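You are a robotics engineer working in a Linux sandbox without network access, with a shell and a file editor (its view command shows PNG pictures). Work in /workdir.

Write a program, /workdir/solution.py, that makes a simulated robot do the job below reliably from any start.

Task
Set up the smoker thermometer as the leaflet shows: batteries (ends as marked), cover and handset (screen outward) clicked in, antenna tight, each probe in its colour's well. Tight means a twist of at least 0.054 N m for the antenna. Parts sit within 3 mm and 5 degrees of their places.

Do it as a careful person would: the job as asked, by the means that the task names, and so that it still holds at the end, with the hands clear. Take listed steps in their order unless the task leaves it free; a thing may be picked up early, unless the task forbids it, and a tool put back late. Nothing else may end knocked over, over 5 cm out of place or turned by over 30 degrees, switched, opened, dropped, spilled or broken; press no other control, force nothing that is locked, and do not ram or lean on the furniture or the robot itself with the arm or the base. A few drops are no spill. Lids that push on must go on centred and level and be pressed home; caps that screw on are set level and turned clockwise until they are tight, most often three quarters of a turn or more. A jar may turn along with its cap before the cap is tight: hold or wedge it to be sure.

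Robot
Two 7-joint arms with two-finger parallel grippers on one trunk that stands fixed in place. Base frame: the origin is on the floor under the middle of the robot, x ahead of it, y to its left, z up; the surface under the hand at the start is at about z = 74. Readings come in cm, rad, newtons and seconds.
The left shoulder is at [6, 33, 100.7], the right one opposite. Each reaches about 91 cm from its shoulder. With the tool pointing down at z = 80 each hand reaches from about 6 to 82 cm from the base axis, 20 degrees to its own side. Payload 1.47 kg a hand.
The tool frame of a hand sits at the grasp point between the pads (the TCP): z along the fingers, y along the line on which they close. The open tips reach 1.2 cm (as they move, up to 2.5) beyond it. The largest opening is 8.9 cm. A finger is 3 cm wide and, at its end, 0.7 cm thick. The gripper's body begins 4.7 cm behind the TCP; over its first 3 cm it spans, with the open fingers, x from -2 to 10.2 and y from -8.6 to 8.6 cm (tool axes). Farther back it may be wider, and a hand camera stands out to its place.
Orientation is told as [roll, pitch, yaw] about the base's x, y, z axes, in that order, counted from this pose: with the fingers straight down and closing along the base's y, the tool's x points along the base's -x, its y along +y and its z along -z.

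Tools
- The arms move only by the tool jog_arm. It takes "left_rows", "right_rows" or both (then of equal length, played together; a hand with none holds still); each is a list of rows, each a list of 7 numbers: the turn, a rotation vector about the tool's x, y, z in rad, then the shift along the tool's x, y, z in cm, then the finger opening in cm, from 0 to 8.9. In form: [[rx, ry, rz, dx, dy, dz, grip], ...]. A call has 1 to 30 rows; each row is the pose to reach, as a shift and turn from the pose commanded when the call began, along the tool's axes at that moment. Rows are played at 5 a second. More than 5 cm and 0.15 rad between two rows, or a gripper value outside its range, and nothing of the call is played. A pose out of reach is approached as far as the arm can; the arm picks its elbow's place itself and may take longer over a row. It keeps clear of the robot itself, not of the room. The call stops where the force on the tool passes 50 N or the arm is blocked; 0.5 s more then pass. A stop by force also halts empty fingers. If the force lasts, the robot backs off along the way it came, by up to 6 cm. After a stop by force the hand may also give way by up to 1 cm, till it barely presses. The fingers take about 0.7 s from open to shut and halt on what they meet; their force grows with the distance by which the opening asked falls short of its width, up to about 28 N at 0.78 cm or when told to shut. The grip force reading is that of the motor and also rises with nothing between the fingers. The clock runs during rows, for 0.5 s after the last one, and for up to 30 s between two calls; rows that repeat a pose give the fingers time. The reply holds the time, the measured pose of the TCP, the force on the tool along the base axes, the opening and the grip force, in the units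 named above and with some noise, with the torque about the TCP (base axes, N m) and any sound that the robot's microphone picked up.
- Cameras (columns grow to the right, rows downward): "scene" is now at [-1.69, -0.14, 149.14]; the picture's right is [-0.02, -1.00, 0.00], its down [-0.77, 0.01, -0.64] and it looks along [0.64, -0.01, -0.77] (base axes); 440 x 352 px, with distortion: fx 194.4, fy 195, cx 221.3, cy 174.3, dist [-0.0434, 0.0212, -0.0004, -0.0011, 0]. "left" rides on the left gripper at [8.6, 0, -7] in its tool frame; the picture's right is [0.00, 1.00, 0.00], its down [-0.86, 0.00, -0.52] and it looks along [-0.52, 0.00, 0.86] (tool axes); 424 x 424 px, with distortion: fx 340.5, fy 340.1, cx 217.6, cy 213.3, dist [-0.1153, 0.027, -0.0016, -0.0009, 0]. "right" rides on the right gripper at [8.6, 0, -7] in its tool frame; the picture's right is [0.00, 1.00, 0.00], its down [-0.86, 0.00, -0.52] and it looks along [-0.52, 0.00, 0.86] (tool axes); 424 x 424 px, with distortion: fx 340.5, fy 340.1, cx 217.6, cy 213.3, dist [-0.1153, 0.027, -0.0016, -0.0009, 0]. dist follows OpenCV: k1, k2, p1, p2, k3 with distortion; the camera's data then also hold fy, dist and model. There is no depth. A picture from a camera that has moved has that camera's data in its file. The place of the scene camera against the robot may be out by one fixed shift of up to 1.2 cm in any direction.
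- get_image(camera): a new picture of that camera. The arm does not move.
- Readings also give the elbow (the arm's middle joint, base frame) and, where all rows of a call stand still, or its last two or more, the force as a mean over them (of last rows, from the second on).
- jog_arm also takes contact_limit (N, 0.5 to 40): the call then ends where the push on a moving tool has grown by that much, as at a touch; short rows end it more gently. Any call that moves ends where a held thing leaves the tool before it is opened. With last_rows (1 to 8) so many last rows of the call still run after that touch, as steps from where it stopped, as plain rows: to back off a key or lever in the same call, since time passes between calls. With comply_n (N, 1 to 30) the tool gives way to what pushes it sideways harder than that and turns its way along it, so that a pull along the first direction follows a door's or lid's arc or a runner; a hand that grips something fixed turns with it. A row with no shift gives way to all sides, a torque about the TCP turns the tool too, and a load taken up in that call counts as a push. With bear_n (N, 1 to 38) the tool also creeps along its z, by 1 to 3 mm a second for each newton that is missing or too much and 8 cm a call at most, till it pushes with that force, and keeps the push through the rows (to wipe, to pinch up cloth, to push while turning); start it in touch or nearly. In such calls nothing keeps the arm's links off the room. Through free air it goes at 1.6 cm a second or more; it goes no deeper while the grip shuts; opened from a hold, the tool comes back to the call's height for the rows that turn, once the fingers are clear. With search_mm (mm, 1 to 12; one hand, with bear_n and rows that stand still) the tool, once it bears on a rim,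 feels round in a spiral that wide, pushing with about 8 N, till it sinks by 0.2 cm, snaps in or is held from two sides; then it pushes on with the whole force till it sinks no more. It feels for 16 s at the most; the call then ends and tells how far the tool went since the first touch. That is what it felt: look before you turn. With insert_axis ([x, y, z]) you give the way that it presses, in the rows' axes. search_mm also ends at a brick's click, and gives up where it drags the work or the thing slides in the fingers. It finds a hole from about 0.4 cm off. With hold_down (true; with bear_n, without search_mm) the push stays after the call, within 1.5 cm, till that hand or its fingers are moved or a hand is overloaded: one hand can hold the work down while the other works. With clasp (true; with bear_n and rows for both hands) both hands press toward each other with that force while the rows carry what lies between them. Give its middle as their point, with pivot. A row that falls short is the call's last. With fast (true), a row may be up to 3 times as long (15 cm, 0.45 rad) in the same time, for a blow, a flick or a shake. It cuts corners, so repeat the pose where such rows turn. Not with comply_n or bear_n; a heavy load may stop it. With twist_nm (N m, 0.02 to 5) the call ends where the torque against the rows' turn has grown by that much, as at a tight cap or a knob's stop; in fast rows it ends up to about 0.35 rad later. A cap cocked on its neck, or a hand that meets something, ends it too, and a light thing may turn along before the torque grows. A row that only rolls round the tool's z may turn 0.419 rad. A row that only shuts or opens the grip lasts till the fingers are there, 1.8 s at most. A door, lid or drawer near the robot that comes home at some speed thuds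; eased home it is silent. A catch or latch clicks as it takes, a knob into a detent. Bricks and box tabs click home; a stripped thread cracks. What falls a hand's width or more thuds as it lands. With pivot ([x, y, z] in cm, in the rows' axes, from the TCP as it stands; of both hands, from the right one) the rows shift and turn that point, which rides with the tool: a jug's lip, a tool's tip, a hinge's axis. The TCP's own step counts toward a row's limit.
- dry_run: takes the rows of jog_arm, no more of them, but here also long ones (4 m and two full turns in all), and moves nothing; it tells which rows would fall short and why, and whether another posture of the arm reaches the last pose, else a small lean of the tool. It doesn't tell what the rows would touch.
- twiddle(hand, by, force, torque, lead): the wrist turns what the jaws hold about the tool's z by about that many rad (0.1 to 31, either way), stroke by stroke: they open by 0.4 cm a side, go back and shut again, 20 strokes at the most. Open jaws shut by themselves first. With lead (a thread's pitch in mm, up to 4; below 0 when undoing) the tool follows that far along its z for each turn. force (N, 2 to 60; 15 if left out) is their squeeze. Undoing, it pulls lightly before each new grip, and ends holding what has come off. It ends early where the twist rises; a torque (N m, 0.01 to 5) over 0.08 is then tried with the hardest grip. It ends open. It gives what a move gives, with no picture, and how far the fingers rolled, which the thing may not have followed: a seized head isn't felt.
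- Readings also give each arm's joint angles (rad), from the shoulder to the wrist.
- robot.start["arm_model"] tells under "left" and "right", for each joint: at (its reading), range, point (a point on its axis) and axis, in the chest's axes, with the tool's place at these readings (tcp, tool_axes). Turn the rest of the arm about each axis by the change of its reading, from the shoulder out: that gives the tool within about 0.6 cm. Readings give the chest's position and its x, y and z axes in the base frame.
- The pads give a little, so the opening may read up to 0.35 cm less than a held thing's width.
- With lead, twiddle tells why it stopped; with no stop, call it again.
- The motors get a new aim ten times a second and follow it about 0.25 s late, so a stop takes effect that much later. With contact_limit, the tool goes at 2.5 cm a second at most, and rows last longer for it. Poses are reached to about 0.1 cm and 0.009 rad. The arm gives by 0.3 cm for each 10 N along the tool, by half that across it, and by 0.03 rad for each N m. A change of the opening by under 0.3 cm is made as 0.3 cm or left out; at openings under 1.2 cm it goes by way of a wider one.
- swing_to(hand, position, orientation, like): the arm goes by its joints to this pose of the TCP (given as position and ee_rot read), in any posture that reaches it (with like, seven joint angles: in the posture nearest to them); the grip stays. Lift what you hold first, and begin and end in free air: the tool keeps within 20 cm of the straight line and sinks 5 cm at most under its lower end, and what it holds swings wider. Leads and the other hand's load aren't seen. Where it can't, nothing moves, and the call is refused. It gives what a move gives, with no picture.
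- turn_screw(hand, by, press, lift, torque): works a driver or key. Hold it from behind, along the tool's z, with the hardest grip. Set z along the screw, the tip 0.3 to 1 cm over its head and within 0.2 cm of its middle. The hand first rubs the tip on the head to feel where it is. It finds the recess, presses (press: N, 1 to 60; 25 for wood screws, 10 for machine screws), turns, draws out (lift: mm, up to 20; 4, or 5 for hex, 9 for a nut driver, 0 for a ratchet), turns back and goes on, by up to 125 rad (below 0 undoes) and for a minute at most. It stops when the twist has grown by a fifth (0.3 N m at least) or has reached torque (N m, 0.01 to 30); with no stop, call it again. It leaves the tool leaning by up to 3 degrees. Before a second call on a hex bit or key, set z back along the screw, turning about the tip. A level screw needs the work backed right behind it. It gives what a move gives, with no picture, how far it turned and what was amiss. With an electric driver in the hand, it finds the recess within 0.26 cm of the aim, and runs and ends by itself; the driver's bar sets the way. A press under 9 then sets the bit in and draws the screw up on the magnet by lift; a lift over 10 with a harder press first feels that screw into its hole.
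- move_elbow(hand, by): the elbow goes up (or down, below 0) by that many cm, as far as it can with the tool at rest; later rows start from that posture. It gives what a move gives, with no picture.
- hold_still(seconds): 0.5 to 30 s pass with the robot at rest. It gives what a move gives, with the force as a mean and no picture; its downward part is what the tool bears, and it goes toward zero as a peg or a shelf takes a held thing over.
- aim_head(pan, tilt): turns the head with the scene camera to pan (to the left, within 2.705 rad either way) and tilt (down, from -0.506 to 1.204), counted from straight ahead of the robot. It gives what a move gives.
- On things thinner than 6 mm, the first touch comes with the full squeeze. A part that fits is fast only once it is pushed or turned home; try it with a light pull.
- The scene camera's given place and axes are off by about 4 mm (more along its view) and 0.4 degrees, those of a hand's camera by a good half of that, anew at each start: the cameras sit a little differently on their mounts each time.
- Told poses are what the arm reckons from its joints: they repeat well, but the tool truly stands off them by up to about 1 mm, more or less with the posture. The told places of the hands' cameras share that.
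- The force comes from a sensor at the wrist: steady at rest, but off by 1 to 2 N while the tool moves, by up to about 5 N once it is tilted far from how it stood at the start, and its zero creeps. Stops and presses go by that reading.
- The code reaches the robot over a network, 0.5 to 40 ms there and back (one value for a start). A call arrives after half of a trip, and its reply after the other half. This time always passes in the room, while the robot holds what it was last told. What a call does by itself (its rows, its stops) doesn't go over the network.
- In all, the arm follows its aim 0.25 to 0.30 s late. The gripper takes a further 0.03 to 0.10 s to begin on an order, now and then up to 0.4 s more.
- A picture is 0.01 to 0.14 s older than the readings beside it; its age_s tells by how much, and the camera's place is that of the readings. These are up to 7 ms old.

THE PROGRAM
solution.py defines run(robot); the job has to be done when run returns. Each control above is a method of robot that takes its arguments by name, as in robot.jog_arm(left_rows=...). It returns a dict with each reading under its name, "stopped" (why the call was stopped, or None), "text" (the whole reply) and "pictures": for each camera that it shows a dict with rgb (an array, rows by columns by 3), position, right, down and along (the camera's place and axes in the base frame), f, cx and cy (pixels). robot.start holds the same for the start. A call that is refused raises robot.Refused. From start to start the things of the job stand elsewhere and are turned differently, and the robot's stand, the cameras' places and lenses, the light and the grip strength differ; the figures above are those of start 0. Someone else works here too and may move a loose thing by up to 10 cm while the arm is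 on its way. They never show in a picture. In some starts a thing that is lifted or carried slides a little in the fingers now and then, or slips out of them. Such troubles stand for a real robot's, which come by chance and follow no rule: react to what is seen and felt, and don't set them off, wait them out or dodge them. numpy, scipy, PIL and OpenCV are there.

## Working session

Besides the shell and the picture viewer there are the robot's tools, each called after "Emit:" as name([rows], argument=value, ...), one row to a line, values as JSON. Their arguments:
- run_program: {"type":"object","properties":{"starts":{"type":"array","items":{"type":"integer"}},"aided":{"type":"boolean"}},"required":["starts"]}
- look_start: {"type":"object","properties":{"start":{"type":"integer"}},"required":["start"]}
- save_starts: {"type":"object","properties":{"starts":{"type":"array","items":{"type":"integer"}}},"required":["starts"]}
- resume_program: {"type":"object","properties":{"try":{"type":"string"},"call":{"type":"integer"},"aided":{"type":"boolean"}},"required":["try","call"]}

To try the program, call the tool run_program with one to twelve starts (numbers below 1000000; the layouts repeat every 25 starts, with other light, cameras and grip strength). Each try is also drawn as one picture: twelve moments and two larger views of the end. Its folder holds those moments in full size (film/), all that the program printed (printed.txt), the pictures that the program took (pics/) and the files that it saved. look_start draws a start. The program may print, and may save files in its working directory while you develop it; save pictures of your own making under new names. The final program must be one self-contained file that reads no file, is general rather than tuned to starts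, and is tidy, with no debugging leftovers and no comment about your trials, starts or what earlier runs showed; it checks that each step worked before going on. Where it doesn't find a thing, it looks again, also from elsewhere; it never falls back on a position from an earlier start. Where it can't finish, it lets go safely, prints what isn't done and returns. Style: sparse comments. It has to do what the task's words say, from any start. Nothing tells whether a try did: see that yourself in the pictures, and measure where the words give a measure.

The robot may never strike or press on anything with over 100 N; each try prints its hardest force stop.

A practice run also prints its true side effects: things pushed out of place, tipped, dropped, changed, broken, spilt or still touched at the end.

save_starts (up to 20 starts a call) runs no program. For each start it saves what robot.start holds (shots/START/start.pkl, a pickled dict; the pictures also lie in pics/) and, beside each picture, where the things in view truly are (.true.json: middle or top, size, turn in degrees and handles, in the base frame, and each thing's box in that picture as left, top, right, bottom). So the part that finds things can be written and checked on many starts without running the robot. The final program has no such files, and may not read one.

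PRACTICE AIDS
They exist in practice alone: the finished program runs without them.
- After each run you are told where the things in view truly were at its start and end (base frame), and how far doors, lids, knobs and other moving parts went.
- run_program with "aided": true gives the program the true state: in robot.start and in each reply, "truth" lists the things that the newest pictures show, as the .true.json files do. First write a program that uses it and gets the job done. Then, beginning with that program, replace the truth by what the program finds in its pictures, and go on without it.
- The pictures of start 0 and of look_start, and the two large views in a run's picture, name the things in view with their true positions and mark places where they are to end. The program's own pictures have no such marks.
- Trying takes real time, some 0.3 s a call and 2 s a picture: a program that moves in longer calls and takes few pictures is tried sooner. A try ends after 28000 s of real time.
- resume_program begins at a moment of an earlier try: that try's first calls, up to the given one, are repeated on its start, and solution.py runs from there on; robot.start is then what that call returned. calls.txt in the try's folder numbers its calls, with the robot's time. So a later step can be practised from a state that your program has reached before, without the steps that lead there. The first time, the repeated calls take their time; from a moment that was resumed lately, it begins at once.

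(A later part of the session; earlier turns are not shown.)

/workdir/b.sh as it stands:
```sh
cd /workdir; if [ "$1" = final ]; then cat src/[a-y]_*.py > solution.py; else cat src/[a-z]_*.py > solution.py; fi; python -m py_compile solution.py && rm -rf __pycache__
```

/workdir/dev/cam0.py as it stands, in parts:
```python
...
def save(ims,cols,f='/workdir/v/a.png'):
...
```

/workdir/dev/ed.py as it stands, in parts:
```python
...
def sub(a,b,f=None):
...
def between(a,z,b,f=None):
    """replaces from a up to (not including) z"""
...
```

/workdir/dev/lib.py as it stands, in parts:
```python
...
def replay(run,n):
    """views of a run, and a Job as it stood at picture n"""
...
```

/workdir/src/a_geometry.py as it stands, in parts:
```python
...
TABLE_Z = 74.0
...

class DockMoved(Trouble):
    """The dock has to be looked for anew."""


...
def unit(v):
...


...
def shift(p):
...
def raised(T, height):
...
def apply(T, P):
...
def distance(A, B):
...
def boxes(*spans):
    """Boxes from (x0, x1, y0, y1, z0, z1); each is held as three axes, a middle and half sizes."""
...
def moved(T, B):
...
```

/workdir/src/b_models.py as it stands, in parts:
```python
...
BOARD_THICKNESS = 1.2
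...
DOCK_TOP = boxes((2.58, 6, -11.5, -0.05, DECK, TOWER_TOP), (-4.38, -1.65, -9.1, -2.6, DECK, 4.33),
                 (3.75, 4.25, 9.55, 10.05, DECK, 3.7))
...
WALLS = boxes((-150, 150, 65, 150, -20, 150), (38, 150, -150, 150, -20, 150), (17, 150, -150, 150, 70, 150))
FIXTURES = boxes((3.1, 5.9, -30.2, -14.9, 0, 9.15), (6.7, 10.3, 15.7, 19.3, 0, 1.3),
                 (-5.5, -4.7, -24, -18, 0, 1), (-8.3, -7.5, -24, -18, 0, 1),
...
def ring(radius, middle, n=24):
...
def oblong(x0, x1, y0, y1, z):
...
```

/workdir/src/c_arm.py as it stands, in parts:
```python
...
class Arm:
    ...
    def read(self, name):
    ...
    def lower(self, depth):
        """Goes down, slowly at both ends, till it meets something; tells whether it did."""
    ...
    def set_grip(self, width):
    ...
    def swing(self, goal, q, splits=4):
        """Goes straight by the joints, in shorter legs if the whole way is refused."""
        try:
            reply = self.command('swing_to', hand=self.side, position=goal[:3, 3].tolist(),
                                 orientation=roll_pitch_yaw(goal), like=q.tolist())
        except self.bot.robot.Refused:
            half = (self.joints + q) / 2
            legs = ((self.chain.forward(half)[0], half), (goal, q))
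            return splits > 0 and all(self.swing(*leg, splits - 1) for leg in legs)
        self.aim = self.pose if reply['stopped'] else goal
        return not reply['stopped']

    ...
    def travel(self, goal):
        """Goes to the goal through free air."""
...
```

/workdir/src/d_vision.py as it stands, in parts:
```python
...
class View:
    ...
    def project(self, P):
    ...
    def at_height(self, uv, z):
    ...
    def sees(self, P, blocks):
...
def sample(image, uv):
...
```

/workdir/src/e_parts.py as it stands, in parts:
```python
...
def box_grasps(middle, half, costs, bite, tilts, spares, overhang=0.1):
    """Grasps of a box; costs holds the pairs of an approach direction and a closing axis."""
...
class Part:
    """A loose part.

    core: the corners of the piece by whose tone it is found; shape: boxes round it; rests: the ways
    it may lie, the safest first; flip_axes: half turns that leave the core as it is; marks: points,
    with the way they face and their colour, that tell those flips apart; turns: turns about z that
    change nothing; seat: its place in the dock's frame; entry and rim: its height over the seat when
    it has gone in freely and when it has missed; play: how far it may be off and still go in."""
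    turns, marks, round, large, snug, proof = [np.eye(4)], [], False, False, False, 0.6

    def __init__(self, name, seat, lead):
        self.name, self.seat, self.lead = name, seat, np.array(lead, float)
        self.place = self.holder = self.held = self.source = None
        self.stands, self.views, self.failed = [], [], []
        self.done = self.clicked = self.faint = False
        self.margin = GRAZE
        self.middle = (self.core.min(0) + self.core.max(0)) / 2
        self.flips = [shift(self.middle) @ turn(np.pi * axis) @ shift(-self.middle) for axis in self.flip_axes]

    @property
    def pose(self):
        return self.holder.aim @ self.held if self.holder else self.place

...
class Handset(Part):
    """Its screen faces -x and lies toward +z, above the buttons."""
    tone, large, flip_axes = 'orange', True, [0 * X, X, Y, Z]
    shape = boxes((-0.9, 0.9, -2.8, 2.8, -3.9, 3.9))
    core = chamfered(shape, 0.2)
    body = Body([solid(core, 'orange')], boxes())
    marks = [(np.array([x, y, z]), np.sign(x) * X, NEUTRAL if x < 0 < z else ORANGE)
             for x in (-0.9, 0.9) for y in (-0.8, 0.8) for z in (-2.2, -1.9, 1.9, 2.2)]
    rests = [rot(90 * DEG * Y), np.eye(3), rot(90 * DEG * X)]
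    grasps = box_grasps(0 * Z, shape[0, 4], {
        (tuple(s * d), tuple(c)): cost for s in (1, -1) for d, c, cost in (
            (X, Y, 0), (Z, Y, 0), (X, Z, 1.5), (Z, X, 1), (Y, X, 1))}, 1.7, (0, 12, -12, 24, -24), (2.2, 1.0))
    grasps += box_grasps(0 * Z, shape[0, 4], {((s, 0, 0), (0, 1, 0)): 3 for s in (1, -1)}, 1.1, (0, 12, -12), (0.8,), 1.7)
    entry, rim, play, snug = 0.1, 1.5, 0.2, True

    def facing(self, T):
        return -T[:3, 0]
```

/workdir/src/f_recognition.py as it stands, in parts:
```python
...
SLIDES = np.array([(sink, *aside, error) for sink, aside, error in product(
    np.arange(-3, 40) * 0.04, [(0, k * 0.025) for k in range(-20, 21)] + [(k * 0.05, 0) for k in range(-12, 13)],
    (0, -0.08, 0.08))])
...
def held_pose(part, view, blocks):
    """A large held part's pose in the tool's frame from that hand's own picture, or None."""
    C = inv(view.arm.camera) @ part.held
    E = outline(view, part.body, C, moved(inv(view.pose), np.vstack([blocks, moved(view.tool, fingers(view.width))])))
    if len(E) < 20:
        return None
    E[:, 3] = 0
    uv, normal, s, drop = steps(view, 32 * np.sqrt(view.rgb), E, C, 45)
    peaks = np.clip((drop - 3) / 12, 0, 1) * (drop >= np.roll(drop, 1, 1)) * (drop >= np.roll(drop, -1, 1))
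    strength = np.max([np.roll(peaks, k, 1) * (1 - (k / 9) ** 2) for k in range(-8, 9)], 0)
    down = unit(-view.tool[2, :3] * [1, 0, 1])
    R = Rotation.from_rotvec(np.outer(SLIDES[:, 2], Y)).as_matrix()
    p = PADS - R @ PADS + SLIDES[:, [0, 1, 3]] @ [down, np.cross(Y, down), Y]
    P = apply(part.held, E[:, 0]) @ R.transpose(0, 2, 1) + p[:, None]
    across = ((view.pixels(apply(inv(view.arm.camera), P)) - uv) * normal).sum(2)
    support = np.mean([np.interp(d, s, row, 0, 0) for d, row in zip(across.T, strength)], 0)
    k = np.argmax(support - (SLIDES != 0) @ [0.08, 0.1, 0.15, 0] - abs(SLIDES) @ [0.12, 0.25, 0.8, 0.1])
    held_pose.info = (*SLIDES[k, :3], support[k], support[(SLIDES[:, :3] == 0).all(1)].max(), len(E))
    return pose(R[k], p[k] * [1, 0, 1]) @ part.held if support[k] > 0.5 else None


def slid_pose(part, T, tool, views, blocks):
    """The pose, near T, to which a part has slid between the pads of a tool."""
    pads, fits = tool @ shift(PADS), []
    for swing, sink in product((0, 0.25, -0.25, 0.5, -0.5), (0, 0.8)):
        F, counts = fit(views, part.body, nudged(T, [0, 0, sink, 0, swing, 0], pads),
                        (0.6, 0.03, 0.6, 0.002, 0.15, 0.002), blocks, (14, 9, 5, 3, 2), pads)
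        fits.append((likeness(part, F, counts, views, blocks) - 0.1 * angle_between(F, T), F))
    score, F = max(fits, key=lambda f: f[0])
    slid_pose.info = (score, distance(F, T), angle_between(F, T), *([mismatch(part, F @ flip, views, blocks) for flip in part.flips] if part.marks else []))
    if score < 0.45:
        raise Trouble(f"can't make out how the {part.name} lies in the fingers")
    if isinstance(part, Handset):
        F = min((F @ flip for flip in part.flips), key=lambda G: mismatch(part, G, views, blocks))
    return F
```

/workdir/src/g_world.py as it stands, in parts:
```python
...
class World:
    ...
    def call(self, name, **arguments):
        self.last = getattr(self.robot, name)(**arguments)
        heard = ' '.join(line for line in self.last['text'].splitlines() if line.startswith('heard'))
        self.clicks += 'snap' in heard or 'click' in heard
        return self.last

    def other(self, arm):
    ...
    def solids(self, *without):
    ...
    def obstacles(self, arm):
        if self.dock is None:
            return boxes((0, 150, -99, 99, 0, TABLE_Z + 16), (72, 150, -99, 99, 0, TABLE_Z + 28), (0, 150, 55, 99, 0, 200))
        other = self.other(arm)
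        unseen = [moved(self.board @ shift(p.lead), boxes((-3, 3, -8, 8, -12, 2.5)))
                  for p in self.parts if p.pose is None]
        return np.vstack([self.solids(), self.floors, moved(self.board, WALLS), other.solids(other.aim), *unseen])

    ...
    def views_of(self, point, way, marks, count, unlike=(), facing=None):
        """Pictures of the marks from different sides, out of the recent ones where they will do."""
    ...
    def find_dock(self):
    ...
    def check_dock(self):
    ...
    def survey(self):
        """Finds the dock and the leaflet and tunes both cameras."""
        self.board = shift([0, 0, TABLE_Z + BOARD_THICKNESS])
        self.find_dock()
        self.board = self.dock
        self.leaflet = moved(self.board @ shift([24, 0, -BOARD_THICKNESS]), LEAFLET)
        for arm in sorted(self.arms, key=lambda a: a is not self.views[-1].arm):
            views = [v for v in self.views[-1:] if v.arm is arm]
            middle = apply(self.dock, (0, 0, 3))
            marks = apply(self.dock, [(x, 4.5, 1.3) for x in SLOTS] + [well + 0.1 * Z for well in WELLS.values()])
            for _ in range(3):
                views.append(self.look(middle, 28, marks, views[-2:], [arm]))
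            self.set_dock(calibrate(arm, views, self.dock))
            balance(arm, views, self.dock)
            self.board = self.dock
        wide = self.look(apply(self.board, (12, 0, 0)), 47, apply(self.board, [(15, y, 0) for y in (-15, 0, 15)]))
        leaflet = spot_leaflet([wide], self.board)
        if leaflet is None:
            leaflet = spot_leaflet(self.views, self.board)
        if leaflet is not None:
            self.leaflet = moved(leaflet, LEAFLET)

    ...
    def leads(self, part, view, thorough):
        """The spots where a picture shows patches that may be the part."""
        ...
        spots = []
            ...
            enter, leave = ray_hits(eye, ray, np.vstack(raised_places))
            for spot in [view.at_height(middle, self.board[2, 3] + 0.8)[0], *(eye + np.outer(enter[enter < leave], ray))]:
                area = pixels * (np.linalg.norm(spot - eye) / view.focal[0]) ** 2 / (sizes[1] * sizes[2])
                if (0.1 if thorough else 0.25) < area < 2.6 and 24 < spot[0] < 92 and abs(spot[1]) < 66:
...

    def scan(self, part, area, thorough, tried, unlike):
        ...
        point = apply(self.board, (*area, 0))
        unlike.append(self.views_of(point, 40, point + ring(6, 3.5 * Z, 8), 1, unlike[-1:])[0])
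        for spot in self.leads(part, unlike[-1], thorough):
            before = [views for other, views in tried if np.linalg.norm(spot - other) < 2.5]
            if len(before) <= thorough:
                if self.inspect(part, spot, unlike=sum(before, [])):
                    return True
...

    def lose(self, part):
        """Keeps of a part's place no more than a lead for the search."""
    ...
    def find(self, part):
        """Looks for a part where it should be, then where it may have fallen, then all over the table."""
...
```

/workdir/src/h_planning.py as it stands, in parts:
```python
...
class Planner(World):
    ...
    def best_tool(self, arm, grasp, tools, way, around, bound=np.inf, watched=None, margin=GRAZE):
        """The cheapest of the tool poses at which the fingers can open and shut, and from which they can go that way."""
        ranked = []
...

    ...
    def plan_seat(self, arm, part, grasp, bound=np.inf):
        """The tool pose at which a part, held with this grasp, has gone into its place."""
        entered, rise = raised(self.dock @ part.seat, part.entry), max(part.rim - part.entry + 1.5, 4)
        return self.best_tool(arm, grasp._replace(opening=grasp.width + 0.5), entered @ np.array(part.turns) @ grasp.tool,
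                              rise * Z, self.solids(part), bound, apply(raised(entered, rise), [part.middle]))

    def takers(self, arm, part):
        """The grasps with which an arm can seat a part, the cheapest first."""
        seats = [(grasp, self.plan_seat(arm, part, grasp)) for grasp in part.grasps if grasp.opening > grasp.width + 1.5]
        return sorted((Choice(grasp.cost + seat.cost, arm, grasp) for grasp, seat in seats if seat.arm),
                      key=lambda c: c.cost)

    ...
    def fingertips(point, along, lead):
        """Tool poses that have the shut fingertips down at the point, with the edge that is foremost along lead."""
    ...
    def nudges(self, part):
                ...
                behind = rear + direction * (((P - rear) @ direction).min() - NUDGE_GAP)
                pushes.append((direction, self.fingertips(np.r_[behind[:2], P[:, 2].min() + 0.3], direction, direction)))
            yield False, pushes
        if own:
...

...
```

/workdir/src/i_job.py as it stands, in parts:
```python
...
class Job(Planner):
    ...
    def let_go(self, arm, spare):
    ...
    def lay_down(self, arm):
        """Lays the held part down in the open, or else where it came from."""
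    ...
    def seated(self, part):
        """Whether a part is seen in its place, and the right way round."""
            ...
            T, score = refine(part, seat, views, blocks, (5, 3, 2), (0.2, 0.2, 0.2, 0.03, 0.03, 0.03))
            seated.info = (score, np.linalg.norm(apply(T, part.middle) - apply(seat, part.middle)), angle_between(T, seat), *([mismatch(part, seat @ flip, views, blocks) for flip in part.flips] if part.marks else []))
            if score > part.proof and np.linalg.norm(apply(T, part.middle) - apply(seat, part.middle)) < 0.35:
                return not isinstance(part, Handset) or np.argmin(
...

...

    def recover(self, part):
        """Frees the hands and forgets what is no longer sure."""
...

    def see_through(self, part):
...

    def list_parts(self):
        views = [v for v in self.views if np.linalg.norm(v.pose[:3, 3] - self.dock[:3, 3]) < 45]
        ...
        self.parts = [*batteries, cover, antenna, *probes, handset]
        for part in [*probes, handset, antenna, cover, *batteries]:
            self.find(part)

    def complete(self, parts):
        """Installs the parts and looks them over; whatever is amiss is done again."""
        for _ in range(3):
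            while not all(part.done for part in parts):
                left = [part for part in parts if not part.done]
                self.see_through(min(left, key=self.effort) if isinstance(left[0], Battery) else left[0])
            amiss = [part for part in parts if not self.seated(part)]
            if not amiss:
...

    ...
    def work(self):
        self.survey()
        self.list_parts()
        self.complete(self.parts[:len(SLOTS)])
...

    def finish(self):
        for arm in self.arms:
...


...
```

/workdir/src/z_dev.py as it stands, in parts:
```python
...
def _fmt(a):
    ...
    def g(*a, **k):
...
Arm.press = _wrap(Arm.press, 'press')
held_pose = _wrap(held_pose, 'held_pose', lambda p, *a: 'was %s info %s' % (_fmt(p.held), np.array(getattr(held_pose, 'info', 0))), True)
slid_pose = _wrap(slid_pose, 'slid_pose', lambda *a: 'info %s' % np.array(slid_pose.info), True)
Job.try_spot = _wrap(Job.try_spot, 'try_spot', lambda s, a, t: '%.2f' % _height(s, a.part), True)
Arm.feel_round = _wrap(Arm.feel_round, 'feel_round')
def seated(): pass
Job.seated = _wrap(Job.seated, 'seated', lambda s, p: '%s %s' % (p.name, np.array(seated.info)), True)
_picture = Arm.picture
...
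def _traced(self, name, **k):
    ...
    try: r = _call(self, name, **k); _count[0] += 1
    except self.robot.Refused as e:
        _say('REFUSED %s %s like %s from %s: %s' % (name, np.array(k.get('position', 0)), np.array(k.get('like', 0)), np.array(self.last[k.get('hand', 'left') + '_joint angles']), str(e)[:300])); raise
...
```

```bash
cd /workdir && PYTHONPATH=dev python - <<'E'
from ed import *
sub('''class DockMoved(Trouble):''','''class Refusal(Trouble):
    """The robot refused a call and did not move."""


class DockMoved(Trouble):''')
sub('''        except self.bot.robot.Refused:
            half''','''        except Refusal:
            half''')
sub('''        self.last = getattr(self.robot, name)(**arguments)
''','''        try:
            self.last = getattr(self.robot, name)(**arguments)
        except self.robot.Refused as error:
            raise Refusal(str(error)) from error
''')
sub('''        self.board = shift([0, 0, TABLE_Z + BOARD_THICKNESS])
        self.find_dock()''','''        self.dock, self.board, self.views = None, shift([0, 0, TABLE_Z + BOARD_THICKNESS]), []
        self.find_dock()''')
sub('''        unlike.append(self.views_of(point, 40, point + ring(6, 3.5 * Z, 8), 1, unlike[-1:])[0])
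''','''        try:
            unlike.append(self.views_of(point, 40, point + ring(6, 3.5 * Z, 8), 1, unlike[-1:])[0])
        except Trouble:
            return False
''')
between('''    def recover(self, part):''','''    def list_parts(self):''','''    def free_hand(self, arm):
        if arm.part and arm.width < 0.3:
            self.lose(arm.part)
            arm.set_grip(3.0)
        elif arm.part:
            arm.gripped = arm.width
            self.lay_down(arm)

    def recover(self, part):
        """Frees the hands and forgets what is no longer sure."""
        self.sharing, self.views = False, []
        if part:
            part.views = []
            for arm in self.arms:
                self.free_hand(arm)
            self.check_dock()

    def insist(self, step, part=None):
        """Does a step, and does it anew after a mishap."""
        trouble = None
        for _ in range(8):
            try:
                if trouble:
                    self.recover(part)
                return step(part) if part else step()
            except Lost:
                raise
            except Trouble as error:
                print(f'{error}; trying again')
                trouble = error
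        raise trouble

''')
sub('''        for part in [*probes, handset, antenna, cover, *batteries]:
            self.find(part)
''','''        for part in [*probes, handset, antenna, cover, *batteries]:
            try:
                self.find(part)
            except Lost as error:
                print(f'{error}; looking again when its turn comes')
''')
sub('''self.see_through(min(left, key=self.effort) if isinstance(left[0], Battery) else left[0])''',
    '''self.insist(self.install, min(left, key=self.effort) if isinstance(left[0], Battery) else left[0])''')
sub('''if not self.seated(part)]''','''if not self.insist(self.seated, part)]''')
sub('''        self.survey()
        self.list_parts()''','''        self.insist(self.survey)
        self.list_parts()''')
between('''    def finish(self):''',None,'''    def set_down(self, arm):
        """Lets go of a held part on whatever lies right below it."""
        if arm.part:
            arm.lower(arm.aim[2, 3] - TABLE_Z)
            self.let_go(arm, 1.2)

    def withdraw(self, arm):
        self.sharing = True
        if distance(arm.aim, arm.home) > 1:
            arm.travel(arm.home)

    def finish(self):
        """Leaves both hands empty and clear of the work."""
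        for step, arm in product((self.free_hand, self.set_down, self.withdraw, self.withdraw), self.arms):
            try:
                step(arm)
            except Trouble as error:
                print(error)


def run(robot):
    job = Job(robot)
    try:
        job.work()
    except Trouble as error:
        left = [part.name for part in job.parts if not part.done] or ['the last check' if job.parts else 'everything']
        print(f'Stopped: {error}. Not done: {", ".join(left)}.')
    finally:
        job.finish()
''')
sub('''    held_pose.info = (*SLIDES[k, :3], support[k], support[(SLIDES[:, :3] == 0).all(1)].max(), len(E))
''','')
between('''    slid_pose.info = ''','''    if score < 0.45:''','', 'f_rec')
between('''            seated.info = ''','''            if score > part.proof''','', 'i_job')
sub("""'was %s info %s' % (_fmt(p.held), np.array(getattr(held_pose, 'info', 0))), True)""","""'was %s' % _fmt(p.held), True)""")
sub("""lambda *a: 'info %s' % np.array(slid_pose.info), True)""","""None, True)""")
sub("""def seated(): pass
""","")
sub("""lambda s, p: '%s %s' % (p.name, np.array(seated.info)), True)""","""lambda s, p: p.name, True)""")
sub("except self.robot.Refused as e:","except Refusal as e:")
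E
sh b.sh; sed -n '/def seated/,/def install/p' src/i_job.py
```

```text
    def seated(self, part):
        """Whether a part is seen in its place, and the right way round."""
        views = []
        for _ in range(2):
            seat = self.dock @ part.seat
            marks = apply(seat, corners(grown(part.shape, 0.15))).reshape(-1, 3)
            views = self.views_of(apply(seat, part.middle), 27, marks[marks[:, 2] > marks[:, 2].max() - 1.4], 2, views,
                                  part.facing(seat))
            for view in views:
                self.refit_dock(view)
            seat, blocks = self.dock @ part.seat, self.solids(part)
            T, score = refine(part, seat, views, blocks, (5, 3, 2), (0.2, 0.2, 0.2, 0.03, 0.03, 0.03))
            if score > part.proof and np.linalg.norm(apply(T, part.middle) - apply(seat, part.middle)) < 0.35:
                return not isinstance(part, Handset) or np.argmin(
                    [mismatch(part, seat @ flip, views, blocks) for flip in part.flips]) == 0
        return False

    def install(self, part):
```

```bash
cd /workdir && PYTHONPATH=dev python - <<'E'
from ed import *
sub('''    grasps += box_grasps(0 * Z, shape[0, 4], {((s, 0, 0), (0, 1, 0)): 3 for s in (1, -1)}, 1.1, (0, 12, -12), (0.8,), 1.7)
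''','''    grasps += box_grasps(0 * Z, shape[0, 4], {((s, 0, 0), (0, 1, 0)): 3 for s in (1, -1)},
                         1.1, (0, 12, -12), (0.8,), 1.7)
''')
sub('''            return boxes((0, 150, -99, 99, 0, TABLE_Z + 16), (72, 150, -99, 99, 0, TABLE_Z + 28), (0, 150, 55, 99, 0, 200))
''','''            return UNEXPLORED
''')
sub('''FIXTURES = boxes(''','''UNEXPLORED = boxes((0, 150, -99, 99, 0, TABLE_Z + 16), (72, 150, -99, 99, 0, TABLE_Z + 28), (0, 150, 55, 99, 0, 200))
FIXTURES = boxes(''')
sub('''            for spot in [view.at_height(middle, self.board[2, 3] + 0.8)[0], *(eye + np.outer(enter[enter < leave], ray))]:
''','''            on_board = view.at_height(middle, self.board[2, 3] + 0.8)[0]
            for spot in [on_board, *(eye + np.outer(enter[enter < leave], ray))]:
''')
sub('''"""The cheapest of the tool poses at which the fingers can open and shut, and from which they can go that way."""''',
    '''"""The cheapest of the tool poses at which the fingers have room to open, shut and go that way."""''')
sub('''        return self.best_tool(arm, grasp._replace(opening=grasp.width + 0.5), entered @ np.array(part.turns) @ grasp.tool,
                              rise * Z, self.solids(part), bound, apply(raised(entered, rise), [part.middle]))
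''','''        tools, watched = entered @ np.array(part.turns) @ grasp.tool, apply(raised(entered, rise), [part.middle])
        return self.best_tool(arm, grasp._replace(opening=grasp.width + 0.5), tools, rise * Z, self.solids(part),
                              bound, watched)
''')
sub('''        seats = [(grasp, self.plan_seat(arm, part, grasp)) for grasp in part.grasps if grasp.opening > grasp.width + 1.5]
''','''        seats = [(g, self.plan_seat(arm, part, g)) for g in part.grasps if g.opening > g.width + 1.5]
''')
sub('''                pushes.append((direction, self.fingertips(np.r_[behind[:2], P[:, 2].min() + 0.3], direction, direction)))
''','''                behind[2] = P[:, 2].min() + 0.3
                pushes.append((direction, self.fingertips(behind, direction, direction)))
''')
between('''    """A loose part.
''','''    turns, marks, round''','''    """A loose part.

    core: the corners of the piece by whose tone it is found; shape: boxes round it; rests: the ways
    it may lie, the safest first; flip_axes: half turns that leave the core as it is; marks: points,
    with the way they face and their colour, that tell those flips apart; turns: turns about z that
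    change nothing; seat: its place in the dock's frame; entry and rim: its height over the seat when
    it has gone in freely and when it has missed; play: how far it may be off and still go in; snug:
    its opening has to be felt for; proof: the likeness that shows it to be seated.

    While the job runs it lies at place, or at held in the tool frame of its holder. lead: where to
    search for it; stands: its holders on the board; source: where it was picked up; margin: the
    clearance that a grasp has to have; faint: it lies on something of its own tone.
    """
''')
E
sh b.sh; awk 'length>120 {print FILENAME": "FNR": "length}' src/[a-y]_*.py; cat src/[a-y]_*.py > /tmp/final.py; python - <<'E'
import ast,re,collections
s=open('/tmp/final.py').read()
t=ast.parse(s)
names=set()
for n in ast.walk(t):
    if isinstance(n,(ast.FunctionDef,ast.ClassDef)): names.add(n.name)
    if isinstance(n,ast.Name) and isinstance(n.ctx,ast.Store): names.add(n.id)
    if isinstance(n,ast.Attribute) and isinstance(n.ctx,ast.Store): names.add(n.attr)
    if isinstance(n,ast.arg): names.add(n.arg)
for n in sorted(names):
    if len(re.findall(r'\b'+n+r'\b',s))<2: print('once',n)
E
python -m pyflakes /tmp/final.py 2>&1 | head
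```

```text
once run
python3.13: No module named pyflakes
```

Emit:
run_program(starts=[227,239,240,241,242,243,244,245,246,247,248,249])

```text
start 227: the program ran to its end; ended at 728 s after 401 calls; force stops 0; side effects: none; picture: runs/043_start227/film.png
truly, at the start (base frame, cm): red probe middle [68.7, -31.0, 81.6], turned -90.0 degrees; yellow probe middle [68.7, -39.0, 81.6], turned -90.0 degrees; green probe middle [68.7, -27.0, 81.6], turned -90.0 degrees; blue probe middle [68.7, -35.0, 81.6], turned -90.0 degrees; battery middle [51.1, 4.6, 75.5], turned -3.0 degrees; battery middle [55.5, 15.0, 75.9], turned -105.0 degrees; battery middle [75.4, 14.1, 75.9], turned 82.0 degrees; battery cover middle [66.2, 16.0, 76.3], turned -90.0 degrees; antenna middle [72.7, 7.0, 79.1], turned -90.0 degrees; handset middle [62.5, -36.5, 76.1], turned -71.0 degrees
truly, at the end (base frame, cm): red probe middle [68.5, -11.9, 82.9], turned -90.0 degrees; yellow probe middle [68.5, -14.8, 82.9], turned -60.0 degrees; green probe middle [68.6, -17.7, 82.9], turned -90.0 degrees; blue probe middle [68.5, -20.6, 82.9], turned -90.0 degrees; battery cover middle [64.2, -6.0, 78.4], turned 90.0 degrees; antenna middle [68.2, -0.7, 81.9], turned -101.0 degrees; handset middle [61.2, -16.3, 81.9], turned -89.0 degrees
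the fingers missed the cover; trying again
t 728 cpu 65 pics 71 calls 327

start 239: the program ran to its end; ended at 733 s after 373 calls; force stops 0; side effects: none; picture: runs/043_start239/film.png
truly, at the start (base frame, cm): battery middle [61.3, 11.6, 75.9], turned -13.0 degrees; battery middle [55.2, 19.0, 75.9], turned 41.0 degrees; battery middle [67.1, 12.0, 76.3], turned -90.0 degrees; battery cover middle [64.2, 24.7, 75.8], turned -164.0 degrees; antenna middle [72.7, 12.0, 79.1], turned -90.0 degrees; handset middle [58.6, -33.1, 76.1], turned -99.0 degrees; thermometer dock middle [64.2, -5.5, 80.4], turned -90.0 degrees
truly, at the end (base frame, cm): red probe middle [68.3, -6.7, 82.9], turned -89.0 degrees; yellow probe middle [68.3, -9.7, 82.9], turned -170.0 degrees; battery cover middle [63.9, -0.8, 78.4], turned 90.0 degrees; antenna middle [67.8, 4.5, 81.9], turned -90.0 degrees; handset middle [61.0, -11.2, 81.9], turned -89.0 degrees
t 733 cpu 90 pics 64 calls 308

start 240: the program ran to its end; ended at 801 s after 401 calls; force stops 0; side effects: none; picture: runs/043_start240/film.png
truly, at the start (base frame, cm): red probe middle [63.7, -21.0, 81.6], turned -90.0 degrees; yellow probe middle [63.7, -29.0, 81.6], turned -90.0 degrees; green probe middle [63.7, -17.0, 81.6], turned -90.0 degrees; blue probe middle [63.7, -25.0, 81.6], turned -90.0 degrees; battery middle [49.4, 15.9, 75.9], turned -135.0 degrees; battery middle [65.4, 27.8, 75.9], turned -164.0 degrees; battery middle [64.8, 16.6, 75.9], turned -90.0 degrees; battery cover middle [54.3, 28.8, 76.3], turned -61.0 degrees; antenna middle [67.7, 17.0, 79.1], turned -90.0 degrees; handset middle [54.8, -15.4, 76.1], turned -104.0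 degrees; thermometer dock middle [59.2, -0.5, 80.4], turned -90.0 degrees; cream prep board middle [59.2, -0.5, 79.2], turned -90.0 degrees
truly, at the end (base frame, cm): red probe middle [62.9, -1.8, 82.9], turned -88.0 degrees; yellow probe middle [62.9, -4.6, 82.9], turned -178.0 degrees; green probe middle [63.0, -7.6, 82.9], turned -88.0 degrees; blue probe middle [63.1, -10.5, 82.9], turned -88.0 degrees; battery cover middle [58.3, 4.0, 78.4], turned -88.0 degrees; antenna middle [62.1, 9.5, 81.9], turned -88.0 degrees; handset middle [55.7, -6.4, 81.9], turned -88.0 degrees
t 801 cpu 152 pics 70 calls 331

start 241: the program ran to its end; ended at 717 s after 383 calls; force stops 0; side effects: none; picture: runs/043_start241/film.png
truly, at the start (base frame, cm): red probe middle [63.7, -16.0, 81.6], turned -90.0 degrees; yellow probe middle [63.7, -24.0, 81.6], turned -90.0 degrees; green probe middle [63.7, -12.0, 81.6], turned -90.0 degrees; blue probe middle [63.7, -20.0, 81.6], turned -90.0 degrees; battery middle [47.7, 22.2, 75.9], turned 36.0 degrees; battery middle [57.1, 22.0, 76.3], turned 90.0 degrees; battery middle [67.4, 27.2, 75.9], turned 93.0 degrees; battery cover middle [56.4, 32.9, 76.3], turned 71.0 degrees; antenna middle [67.7, 22.0, 79.1], turned -90.0 degrees; handset middle [46.6, -2.5, 76.0], turned 42.0 degrees; thermometer dock middle [59.2, 4.5, 80.4], turned -90.0 degrees; cream prep board middle [59.2, 4.5, 79.2], turned -90.0 degrees
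truly, at the end (base frame, cm): red probe middle [63.3, 3.1, 82.9], turned -90.0 degrees; yellow probe middle [63.4, 0.3, 82.9], turned -179.0 degrees; green probe middle [63.5, -2.7, 82.9], turned -89.0 degrees; blue probe middle [63.5, -5.5, 82.9], turned -89.0 degrees; battery cover middle [59.0, 9.0, 78.4], turned 90.0 degrees; antenna middle [62.9, 14.4, 81.9], turned -90.0 degrees; handset middle [56.1, -1.3, 81.9], turned -89.0 degrees
the fingers missed the battery; trying again
t 717 cpu 86 pics 66 calls 316

start 242: the program ran to its end; ended at 695 s after 370 calls; force stops 0; side effects: none; picture: runs/043_start242/film.png
truly, at the start (base frame, cm): red probe middle [63.7, -26.0, 81.6], turned -90.0 degrees; yellow probe middle [63.7, -34.0, 81.6], turned -90.0 degrees; green probe middle [63.7, -22.0, 81.6], turned -90.0 degrees; blue probe middle [63.7, -30.0, 81.6], turned -90.0 degrees; battery middle [59.5, 19.9, 75.9], turned -90.0 degrees; battery middle [58.8, 28.9, 74.7], turned -174.0 degrees; battery middle [62.1, 12.0, 76.3], turned -90.0 degrees; battery cover middle [69.0, 20.7, 76.3], turned -174.0 degrees; antenna middle [67.7, 12.0, 79.1], turned -90.0 degrees; handset middle [50.5, -33.2, 76.1], turned 48.0 degrees; thermometer dock middle [59.2, -5.5, 80.4], turned -90.0 degrees; cream prep board middle [59.2, -5.5, 79.2], turned -90.0 degrees
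truly, at the end (base frame, cm): red probe middle [63.4, -6.7, 82.9], turned -89.0 degrees; yellow probe middle [63.5, -9.6, 82.9], turned -179.0 degrees; green probe middle [63.5, -12.5, 82.9], turned -88.0 degrees; blue probe middle [63.5, -15.5, 82.9], turned -89.0 degrees; battery cover middle [59.0, -0.9, 78.4], turned -89.0 degrees; antenna middle [62.9, 4.5, 81.9], turned -89.0 degrees; handset middle [56.1, -11.2, 81.9], turned -90.0 degrees
t 696 cpu 76 pics 64 calls 305

start 243: the program ran to its end; ended at 724 s after 404 calls; force stops 0; side effects: none; picture: runs/043_start243/film.png
truly, at the start (base frame, cm): red probe middle [63.7, -11.0, 81.6], turned -90.0 degrees; yellow probe middle [63.7, -19.0, 81.6], turned -90.0 degrees; green probe middle [63.7, -7.0, 81.6], turned -90.0 degrees; blue probe middle [63.7, -15.0, 81.6], turned -90.0 degrees; battery middle [41.7, 29.4, 74.7], turned -140.0 degrees; battery middle [48.8, 33.5, 75.9], turned 140.0 degrees; battery cover middle [63.9, 36.0, 76.3], turned -94.0 degrees; antenna middle [67.7, 27.0, 79.1], turned -90.0 degrees; handset middle [47.2, -18.0, 76.1], turned -18.0 degrees; thermometer dock middle [59.2, 9.5, 80.4], turned -90.0 degrees; cream prep board middle [59.2, 9.5, 79.2], turned -90.0 degrees
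truly, at the end (base frame, cm): red probe middle [63.3, 8.0, 82.9], turned -88.0 degrees; yellow probe middle [63.4, 5.2, 82.9], turned -9.0 degrees; green probe middle [63.4, 2.3, 82.9], turned -88.0 degrees; blue probe middle [63.4, -0.6, 82.9], turned -79.0 degrees; battery cover middle [58.9, 13.8, 78.4], turned 92.0 degrees; antenna middle [62.8, 19.2, 81.9], turned -88.0 degrees; handset middle [56.1, 3.5, 81.9], turned -88.0 degrees
t 724 cpu 71 pics 69 calls 335

start 244: the program ran to its end; ended at 828 s after 414 calls; force stops 0; side effects: none; picture: runs/043_start244/film.png
truly, at the start (base frame, cm): red probe middle [68.7, -21.0, 81.6], turned -90.0 degrees; yellow probe middle [68.7, -29.0, 81.6], turned -90.0 degrees; green probe middle [68.7, -17.0, 81.6], turned -90.0 degrees; blue probe middle [68.7, -25.0, 81.6], turned -90.0 degrees; battery middle [55.2, 23.1, 75.9], turned -19.0 degrees; battery middle [62.1, 17.0, 76.3], turned 90.0 degrees; battery middle [77.0, -3.0, 74.7], turned 91.0 degrees; battery cover middle [69.9, 25.6, 76.3], turned 44.0 degrees; antenna middle [72.7, 17.0, 79.1], turned -90.0 degrees; handset middle [53.6, -2.2, 76.1], turned 13.0 degrees; thermometer dock middle [64.2, -0.5, 80.4], turned -90.0 degrees; cream prep board middle [64.2, -0.5, 79.2], turned -90.0 degrees
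truly, at the end (base frame, cm): battery cover middle [64.2, 4.0, 78.4], turned 90.0 degrees; antenna middle [68.2, 9.3, 81.9], turned -90.0 degrees; handset middle [61.2, -6.3, 81.9], turned -90.0 degrees
t 828 cpu 136 pics 71 calls 343

start 245: the program ran to its end; ended at 707 s after 370 calls; force stops 0; side effects: none; picture: runs/043_start245/film.png
truly, at the start (base frame, cm): battery middle [53.7, 36.7, 75.9], turned -38.0 degrees; battery middle [54.2, 22.5, 75.9], turned 111.0 degrees; battery middle [65.0, 30.7, 75.9], turned 2.0 degrees; battery cover middle [76.6, 37.5, 75.7], turned -66.0 degrees; antenna middle [72.7, 27.0, 79.1], turned -90.0 degrees; handset middle [52.7, -10.3, 76.1], turned 0.0 degrees; thermometer dock middle [64.2, 9.5, 80.4], turned -90.0 degrees
truly, at the end (base frame, cm): red probe middle [68.2, 8.1, 82.9], turned -79.0 degrees; yellow probe middle [68.3, 5.2, 82.9], turned 0.0 degrees; green probe middle [68.3, 2.3, 82.9], turned -83.0 degrees; blue probe middle [68.3, -0.6, 82.9], turned -100.0 degrees; battery cover middle [63.8, 13.9, 78.4], turned -90.0 degrees; antenna middle [67.8, 19.3, 81.9], turned -89.0 degrees; handset middle [60.9, 3.6, 81.9], turned -90.0 degrees
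t 707 cpu 90 pics 65 calls 304

start 246: the program ran to its end; ended at 879 s after 450 calls; force stops 0; side effects: none; picture: runs/043_start246/film.png
truly, at the start (base frame, cm): red probe middle [68.7, -11.0, 81.6], turned -90.0 degrees; yellow probe middle [68.7, -19.0, 81.6], turned -90.0 degrees; green probe middle [68.7, -7.0, 81.6], turned -90.0 degrees; blue probe middle [68.7, -15.0, 81.6], turned -90.0 degrees; battery middle [52.9, 27.1, 75.9], turned -123.0 degrees; battery middle [62.1, 27.0, 76.3], turned 90.0 degrees; battery middle [74.7, 23.3, 75.9], turned 20.0 degrees; battery cover middle [58.4, 40.6, 75.7], turned -12.0 degrees; antenna middle [72.7, 27.0, 79.1], turned -90.0 degrees; handset middle [51.7, -3.0, 76.0], turned 47.0 degrees
truly, at the end (base frame, cm): red probe middle [68.4, 8.1, 82.9], turned -89.0 degrees; yellow probe middle [68.5, 5.2, 82.9], turned -18.0 degrees; green probe middle [68.5, 2.3, 82.9], turned -89.0 degrees; blue probe middle [68.6, -0.6, 82.9], turned 77.0 degrees; battery cover middle [63.9, 13.9, 78.4], turned 92.0 degrees; antenna middle [67.7, 19.3, 81.9], turned -101.0 degrees; handset middle [61.2, 3.5, 81.9], turned -88.0 degrees
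the blue probe slipped; trying again
the handset slipped; trying again
t 879 cpu 105 pics 77 calls 372

start 247: the program ran to its end; ended at 832 s after 430 calls; force stops 0; side effects: none; picture: runs/043_start247/film.png
truly, at the start (base frame, cm): red probe middle [63.7, -31.0, 81.6], turned -90.0 degrees; battery middle [50.7, 7.3, 75.9], turned -177.0 degrees; battery middle [51.1, 16.7, 75.9], turned 120.0 degrees; battery middle [62.1, 7.0, 76.3], turned -90.0 degrees; battery cover middle [65.9, 17.7, 75.9], turned 10.0 degrees; antenna middle [67.7, 7.0, 79.1], turned -90.0 degrees; handset middle [48.9, -39.6, 76.1], turned 114.0 degrees
truly, at the end (base frame, cm): red probe middle [63.5, -11.8, 82.9], turned -89.0 degrees; yellow probe middle [63.5, -14.7, 82.9], turned -179.0 degrees; green probe middle [63.5, -17.5, 82.9], turned -89.0 degrees; battery cover middle [59.1, -5.9, 78.4], turned 91.0 degrees; antenna middle [63.0, -0.5, 81.9], turned -89.0 degrees; handset middle [56.2, -16.2, 81.9], turned -89.0 degrees
the fingers missed the battery; trying again
the fingers met something on the way to the battery; trying again
t 832 cpu 127 pics 72 calls 357

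start 248: the program ran to its end; ended at 720 s after 403 calls; force stops 0; side effects: none; picture: runs/043_start248/film.png
truly, at the start (base frame, cm): yellow probe middle [63.7, -34.0, 81.6], turned -90.0 degrees; blue probe middle [63.7, -30.0, 81.6], turned -90.0 degrees; battery middle [48.4, 12.9, 75.9], turned -180.0 degrees; battery middle [55.7, 21.6, 75.9], turned 115.0 degrees; battery middle [68.8, 4.8, 75.9], turned -65.0 degrees; battery cover middle [69.3, 24.9, 75.8], turned 156.0 degrees; antenna middle [67.7, 12.0, 79.1], turned -90.0 degrees; handset middle [49.0, -10.8, 76.1], turned 169.0 degrees; thermometer dock middle [59.2, -5.5, 80.4], turned -90.0 degrees; cream prep board middle [59.2, -5.5, 79.2], turned -90.0 degrees
truly, at the end (base frame, cm): red probe middle [63.4, -6.7, 82.9], turned -89.0 degrees; yellow probe middle [63.4, -9.7, 82.9], turned -180.0 degrees; green probe middle [63.3, -12.6, 82.9], turned -89.0 degrees; blue probe middle [63.4, -15.5, 82.9], turned -89.0 degrees; battery cover middle [58.9, -0.9, 78.4], turned 91.0 degrees; antenna middle [62.8, 4.5, 81.9], turned -89.0 degrees; handset middle [56.1, -11.2, 81.9], turned -89.0 degrees
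the cover is not where it was; trying again
t 720 cpu 67 pics 69 calls 333

start 249: the program ran to its end; ended at 685 s after 362 calls; force stops 0; side effects: none; picture: runs/043_start249/film.png
truly, at the start (base frame, cm): battery middle [48.4, 30.3, 75.9], turned 173.0 degrees; battery middle [57.1, 27.0, 76.3], turned 90.0 degrees; battery middle [68.1, 32.9, 75.9], turned 145.0 degrees; battery cover middle [54.5, 38.5, 76.3], turned 50.0 degrees; antenna middle [67.7, 27.0, 79.1], turned -90.0 degrees; handset middle [55.2, -23.7, 75.7], turned 176.0 degrees; thermometer dock middle [59.2, 9.5, 80.4], turned -90.0 degrees; cream prep board middle [59.2, 9.5, 79.2], turned -90.0 degrees
truly, at the end (base frame, cm): red probe middle [63.5, 8.0, 82.9], turned -89.0 degrees; yellow probe middle [63.4, 5.2, 82.9], turned -10.0 degrees; green probe middle [63.5, 2.3, 82.9], turned -88.0 degrees; blue probe middle [63.4, -0.6, 82.9], turned -80.0 degrees; battery cover middle [59.2, 13.9, 78.4], turned 90.0 degrees; antenna middle [63.2, 19.2, 81.9], turned -90.0 degrees; handset middle [56.1, 3.7, 81.9], turned -90.0 degrees
t 685 cpu 96 pics 61 calls 301
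```

```bash
cd /workdir && for r in 227 241 247; do echo == $r; grep -n -B13 -E "!take|!close_in|!pick Trouble\('the fingers met" runs/043_start$r/trace.txt | grep -E "confirm|plan_pick|jog_arm . 1 |!|close_in|3 p" | cut -c1-210; done; grep -n -B8 -A1 -m1 "!.*probe slipped" runs/043_start246/trace.txt | cut -c1-200;  grep -n -B8 -A1 -m1 "!.*handset slipped" runs/043_start246/trace.txt | cut -c1-200
```

```text
== 227
299- 256.3    >confirm cover view33
300- 256.3    <confirm None T([66.19 16.   76.  ] x[ 1. -0. -0.] z[0. 0. 1.])
301- 256.3    <plan_pick Choice(2.1 left T([65.84 16.   79.08] x[-0.99  0.   -0.14] z[ 0.14 -0.   -0.99]) open 3.8) 
302- 256.3    >close_in left T([65.84 16.   79.08] x[-0.99  0.   -0.14] z[ 0.14 -0.   -0.99])
305- 261.6     . jog_arm l 7 3 p[65.82 16.03 79.  ] w3.76 F[0.3 0.  0.2]  
306- 261.6    <close_in True 
308- 262.5     . jog_arm l 1  p[65.8  15.96 79.  ] w0.00 F[0.5 0.1 0.1]  
309- 263.7     . jog_arm l 1  p[65.8  15.96 79.12] w3.80 F[0.3 0.2 0.1]  
311: 265.0    !take Trouble('the fingers missed the cover')
== 241
219- 200.6    >confirm battery view26
220- 200.6    <confirm None T([57.15 21.91 76.42] x[-0.   -0.04 -1.  ] z[ 0.01  1.   -0.04])
221- 200.6    <plan_pick Choice(5.6 left T([57.15 21.99 78.49] x[-0.01 -1.    0.04] z[-0.   -0.04 -1.  ]) open 2.9) 
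222- 202.4    . jog_arm l 1  p[57.09 22.3  84.46] w2.99 F[-0.1  0.   0.3]  
223- 202.4    >close_in left T([57.15 21.99 78.49] x[-0.01 -1.    0.04] z[-0.   -0.04 -1.  ])
226- 207.3     . jog_arm l 6 3 p[57.14 21.97 78.52] w2.99 F[ 0.1 -0.3  0.1]  
227- 207.3    <close_in True 
229- 208.2     . jog_arm l 1  p[57.18 21.97 78.54] w2.31 F[-0.1  0.1  1.8]  
230- 209.2     . jog_arm l 1  p[57.18 21.98 78.53] w2.92 F[ 0.  -0.3  0.2]  
232: 210.6    !take Trouble('the fingers missed the battery')
== 247
215- 235.9    >confirm battery view25
216- 235.9    <confirm None T([50.64  7.25 75.9 ] x[ 0.  0. -1.] z[-0.99 -0.1  -0.  ])
217- 235.9    <plan_pick Choice(7.8 left T([49.87  7.39 78.38] x[ 0.87  0.05 -0.5 ] z[-0.49 -0.13 -0.86]) open 2.9) 
218- 237.7    . jog_arm l 1  p[52.87  8.18 83.54] w2.99 F[-0.3  0.3  1.2]  
219- 237.7    >close_in left T([49.87  7.39 78.38] x[ 0.87  0.05 -0.5 ] z[-0.49 -0.13 -0.86])
222- 242.5     . jog_arm l 6 3 p[49.86  7.38 78.46] w2.99 F[-0.4  0.4  1.5]  
223- 242.5    <close_in True 
225- 243.7     . jog_arm l 1  p[49.86  7.38 78.46] w0.00 F[-0.5  0.5  1.5]  
226- 244.8     . jog_arm l 1  p[49.86  7.38 78.46] w2.88 F[-0.2  0.4  1.5]  
228: 246.2    !take Trouble('the fingers missed the battery')
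257- 267.8    >confirm battery view29
258- 267.8    <confirm None T([57.48  7.   75.9 ] x[-0. -0. -1.] z[-1.   -0.05  0.  ])
259- 267.8    <plan_pick Choice(8.8 left T([58.28  7.04 77.98] x[ 1.    0.05 -0.  ] z[-0. -0. -1.]) open 2.0) 
260- 269.6    . jog_arm l 1  p[58.32  7.01 83.95] w1.94 F[ 0.2 -0.3  0.3]  
261- 269.6    >close_in left T([58.28  7.04 77.98] x[ 1.    0.05 -0.  ] z[-0. -0. -1.])
264- 273.8     . jog_arm l 6 3 p[58.3   6.98 79.13] w1.94 F[0.3 0.7 1.6] stopped in row 3 (left hand): the force on the tool changed by as much as was asked; the commanded pose now lies on the row's line, as fa
265- 274.9     . jog_arm l 6 3 p[58.3   6.98 79.13] w1.94 F[-0.3  0.4  0.7] stopped in row 3 (left hand): the force on the tool changed by as much as was asked; the commanded pose now lies on the row's line, as
267- 275.8    <close_in False 
269: 277.3   !pick Trouble('the fingers met something on the way to the battery')
588- 640.0    <close_in True 
589- 640.0    >take right blue probe grasp T([ 68.5  -15.69  87.85] x[0.33 0.9  0.27] z[ 0.09  0.26 -0.96])
590- 641.2     . jog_arm r 1  p[ 68.5  -15.65  87.85] w1.49 F[ 0.2  0.3 -0.4]  
591- 646.0    . jog_arm r 21 14 p[ 68.49 -15.7   98.44] w1.49 F[ 0.2  0.1 -0.7]  
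592- 646.0   >insert right
593- 646.0    >line_up right
594- 647.6     . swing_to r   p[ 68.51  -1.16 100.24] w0.00 F[ 0.2 -0.1 -0.6] stopped (right hand): the held thing left the tool; the commanded pose is now the measured one 
595- 648.6     . hold_still r   p[ 68.51  -1.2  100.22] w0.00 F[ 0.1 -0.1 -0.5]  
596: 648.6    !line_up Slipped('the blue probe slipped')
597- 648.6   !insert Slipped('the blue probe slipped')
683- 742.5     . jog_arm r 6 3 p[51.25 -2.96 77.33] w7.75 F[-0.3  0.1  0.1]  
684- 742.5    <close_in True 
685- 742.5    >take right handset grasp T([51.21 -2.98 77.28] x[-0.69  0.69 -0.21] z[ 0.27 -0.03 -0.96])
686- 744.3     . jog_arm r 1  p[51.22 -2.97 77.32] w5.61 F[-0.1  0.   0.2]  
687- 746.1    . jog_arm r 6 14 p[51.25 -2.94 80.36] w5.61 F[-0.2  0.3 -0.3]  
688- 746.1   >examine right
689- 747.7    . swing_to r   p[51.23 -3.02 85.38] w0.00 F[0.3 0.1 0. ] stopped (right hand): the held thing left the tool; the commanded pose is now the measured one 
690- 748.7    . hold_still r   p[51.23 -3.02 85.38] w0.00 F[0.  0.3 0. ]  
691: 748.7   !examine Slipped('the handset slipped')
692- 748.7  !bring Slipped('the handset slipped')
```

View /workdir/runs/043_start246/film.png

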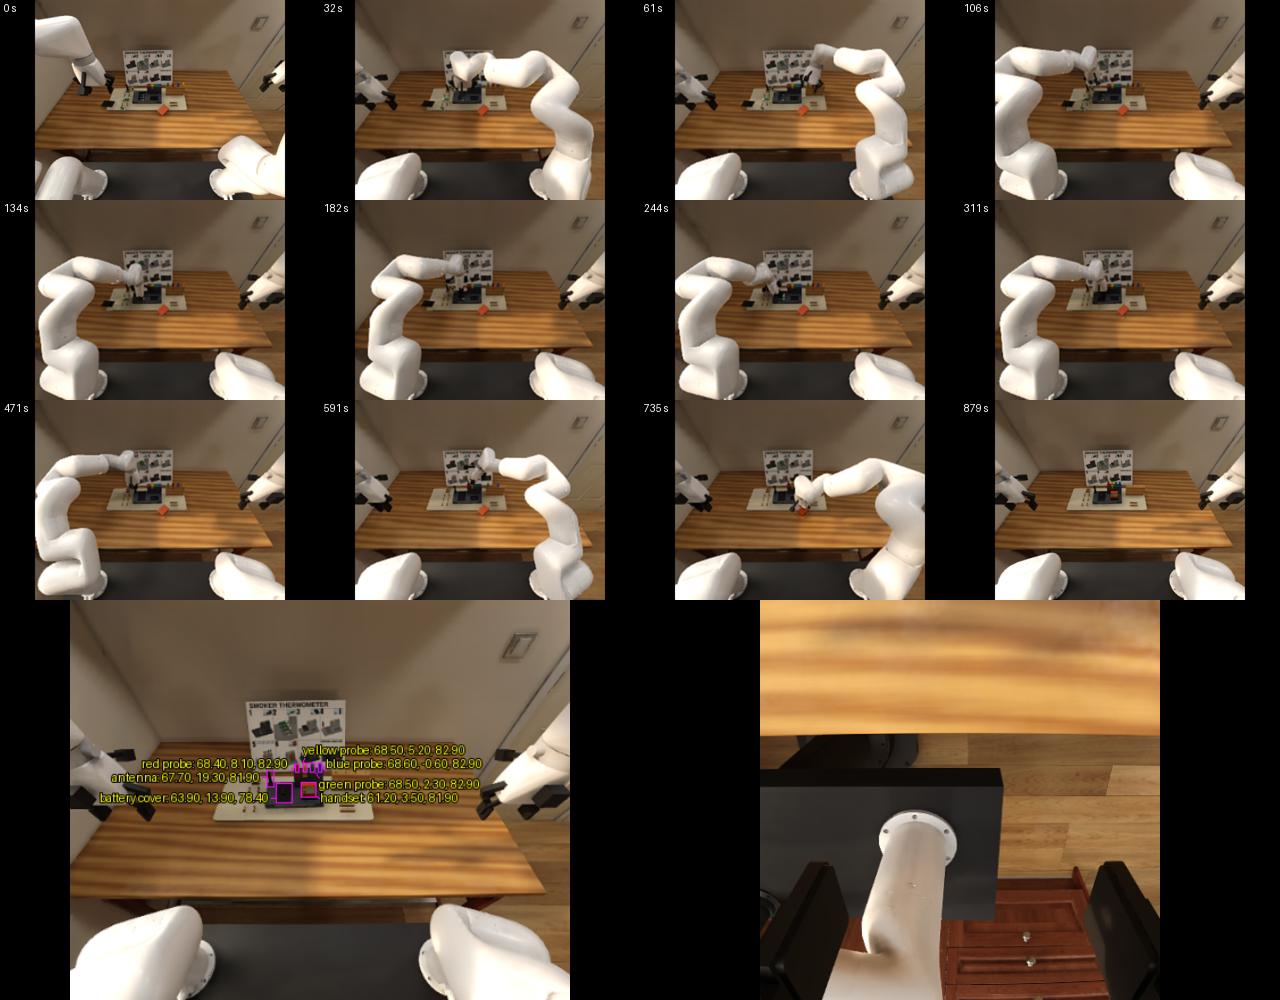

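```bash
cd /workdir/dev && cat > bay.py <<'E'
"""empty bay next to filled bay, both rectified to the dock's frame: bay.py run-prefix"""
from lib import *
import re
ims=[]
def rect(v,dock,z):
    xs,ys=np.meshgrid(np.linspace(5.2,-5.2,208),np.linspace(8,1,140),indexing='ij')
    P=apply(dock,np.stack([xs,ys,0*xs+z],-1))
    return (255*(np.clip(sample(v.rgb,v.project(P)),0,255)/255)**.7).astype('u1')
for f in sorted(glob.glob(f'/workdir/runs/{sys.argv[1]}_*/log.pkl')):
    run=f.split('/')[-2];V,J=replay(run,8)
    tr=open(f.replace('log.pkl','trace.txt')).read()
    if '>install cover' not in tr: continue
    last=int(re.findall(r'picture (\d+)',tr[:tr.index('>install cover')])[-1])
    def best(vs):
        def sc(v):
            d=v.data['dock'] if v.data['dock'] is not None else J.dock
            P=apply(d,oblong(-3.5,3.5,2.5,6.5,2.9));s=unit(P.mean(0)-v.pose[:3,3])
            return v.sees(P,moved(d,DOCK_TOP)).mean()*2-s[2]-np.linalg.norm(P.mean(0)-v.pose[:3,3])/100
        return max(vs,key=sc)
    a,b=best(V[1:7]),best(V[last-1:last+1])
    m=np.hstack([rect(a,J.dock,1.2),rect(b,b.data['dock'],2.3),np.zeros((208,12,3),'u1')]).copy()
    cv2.putText(m,run[9:],(3,12),0,.45,(0,255,255),1);ims.append(np.vstack([m,np.zeros((8,292,3),'u1')]))
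save(ims,4)
E
rm -f ../v/a.png; python bay.py 043
```

```text
(no output)
```

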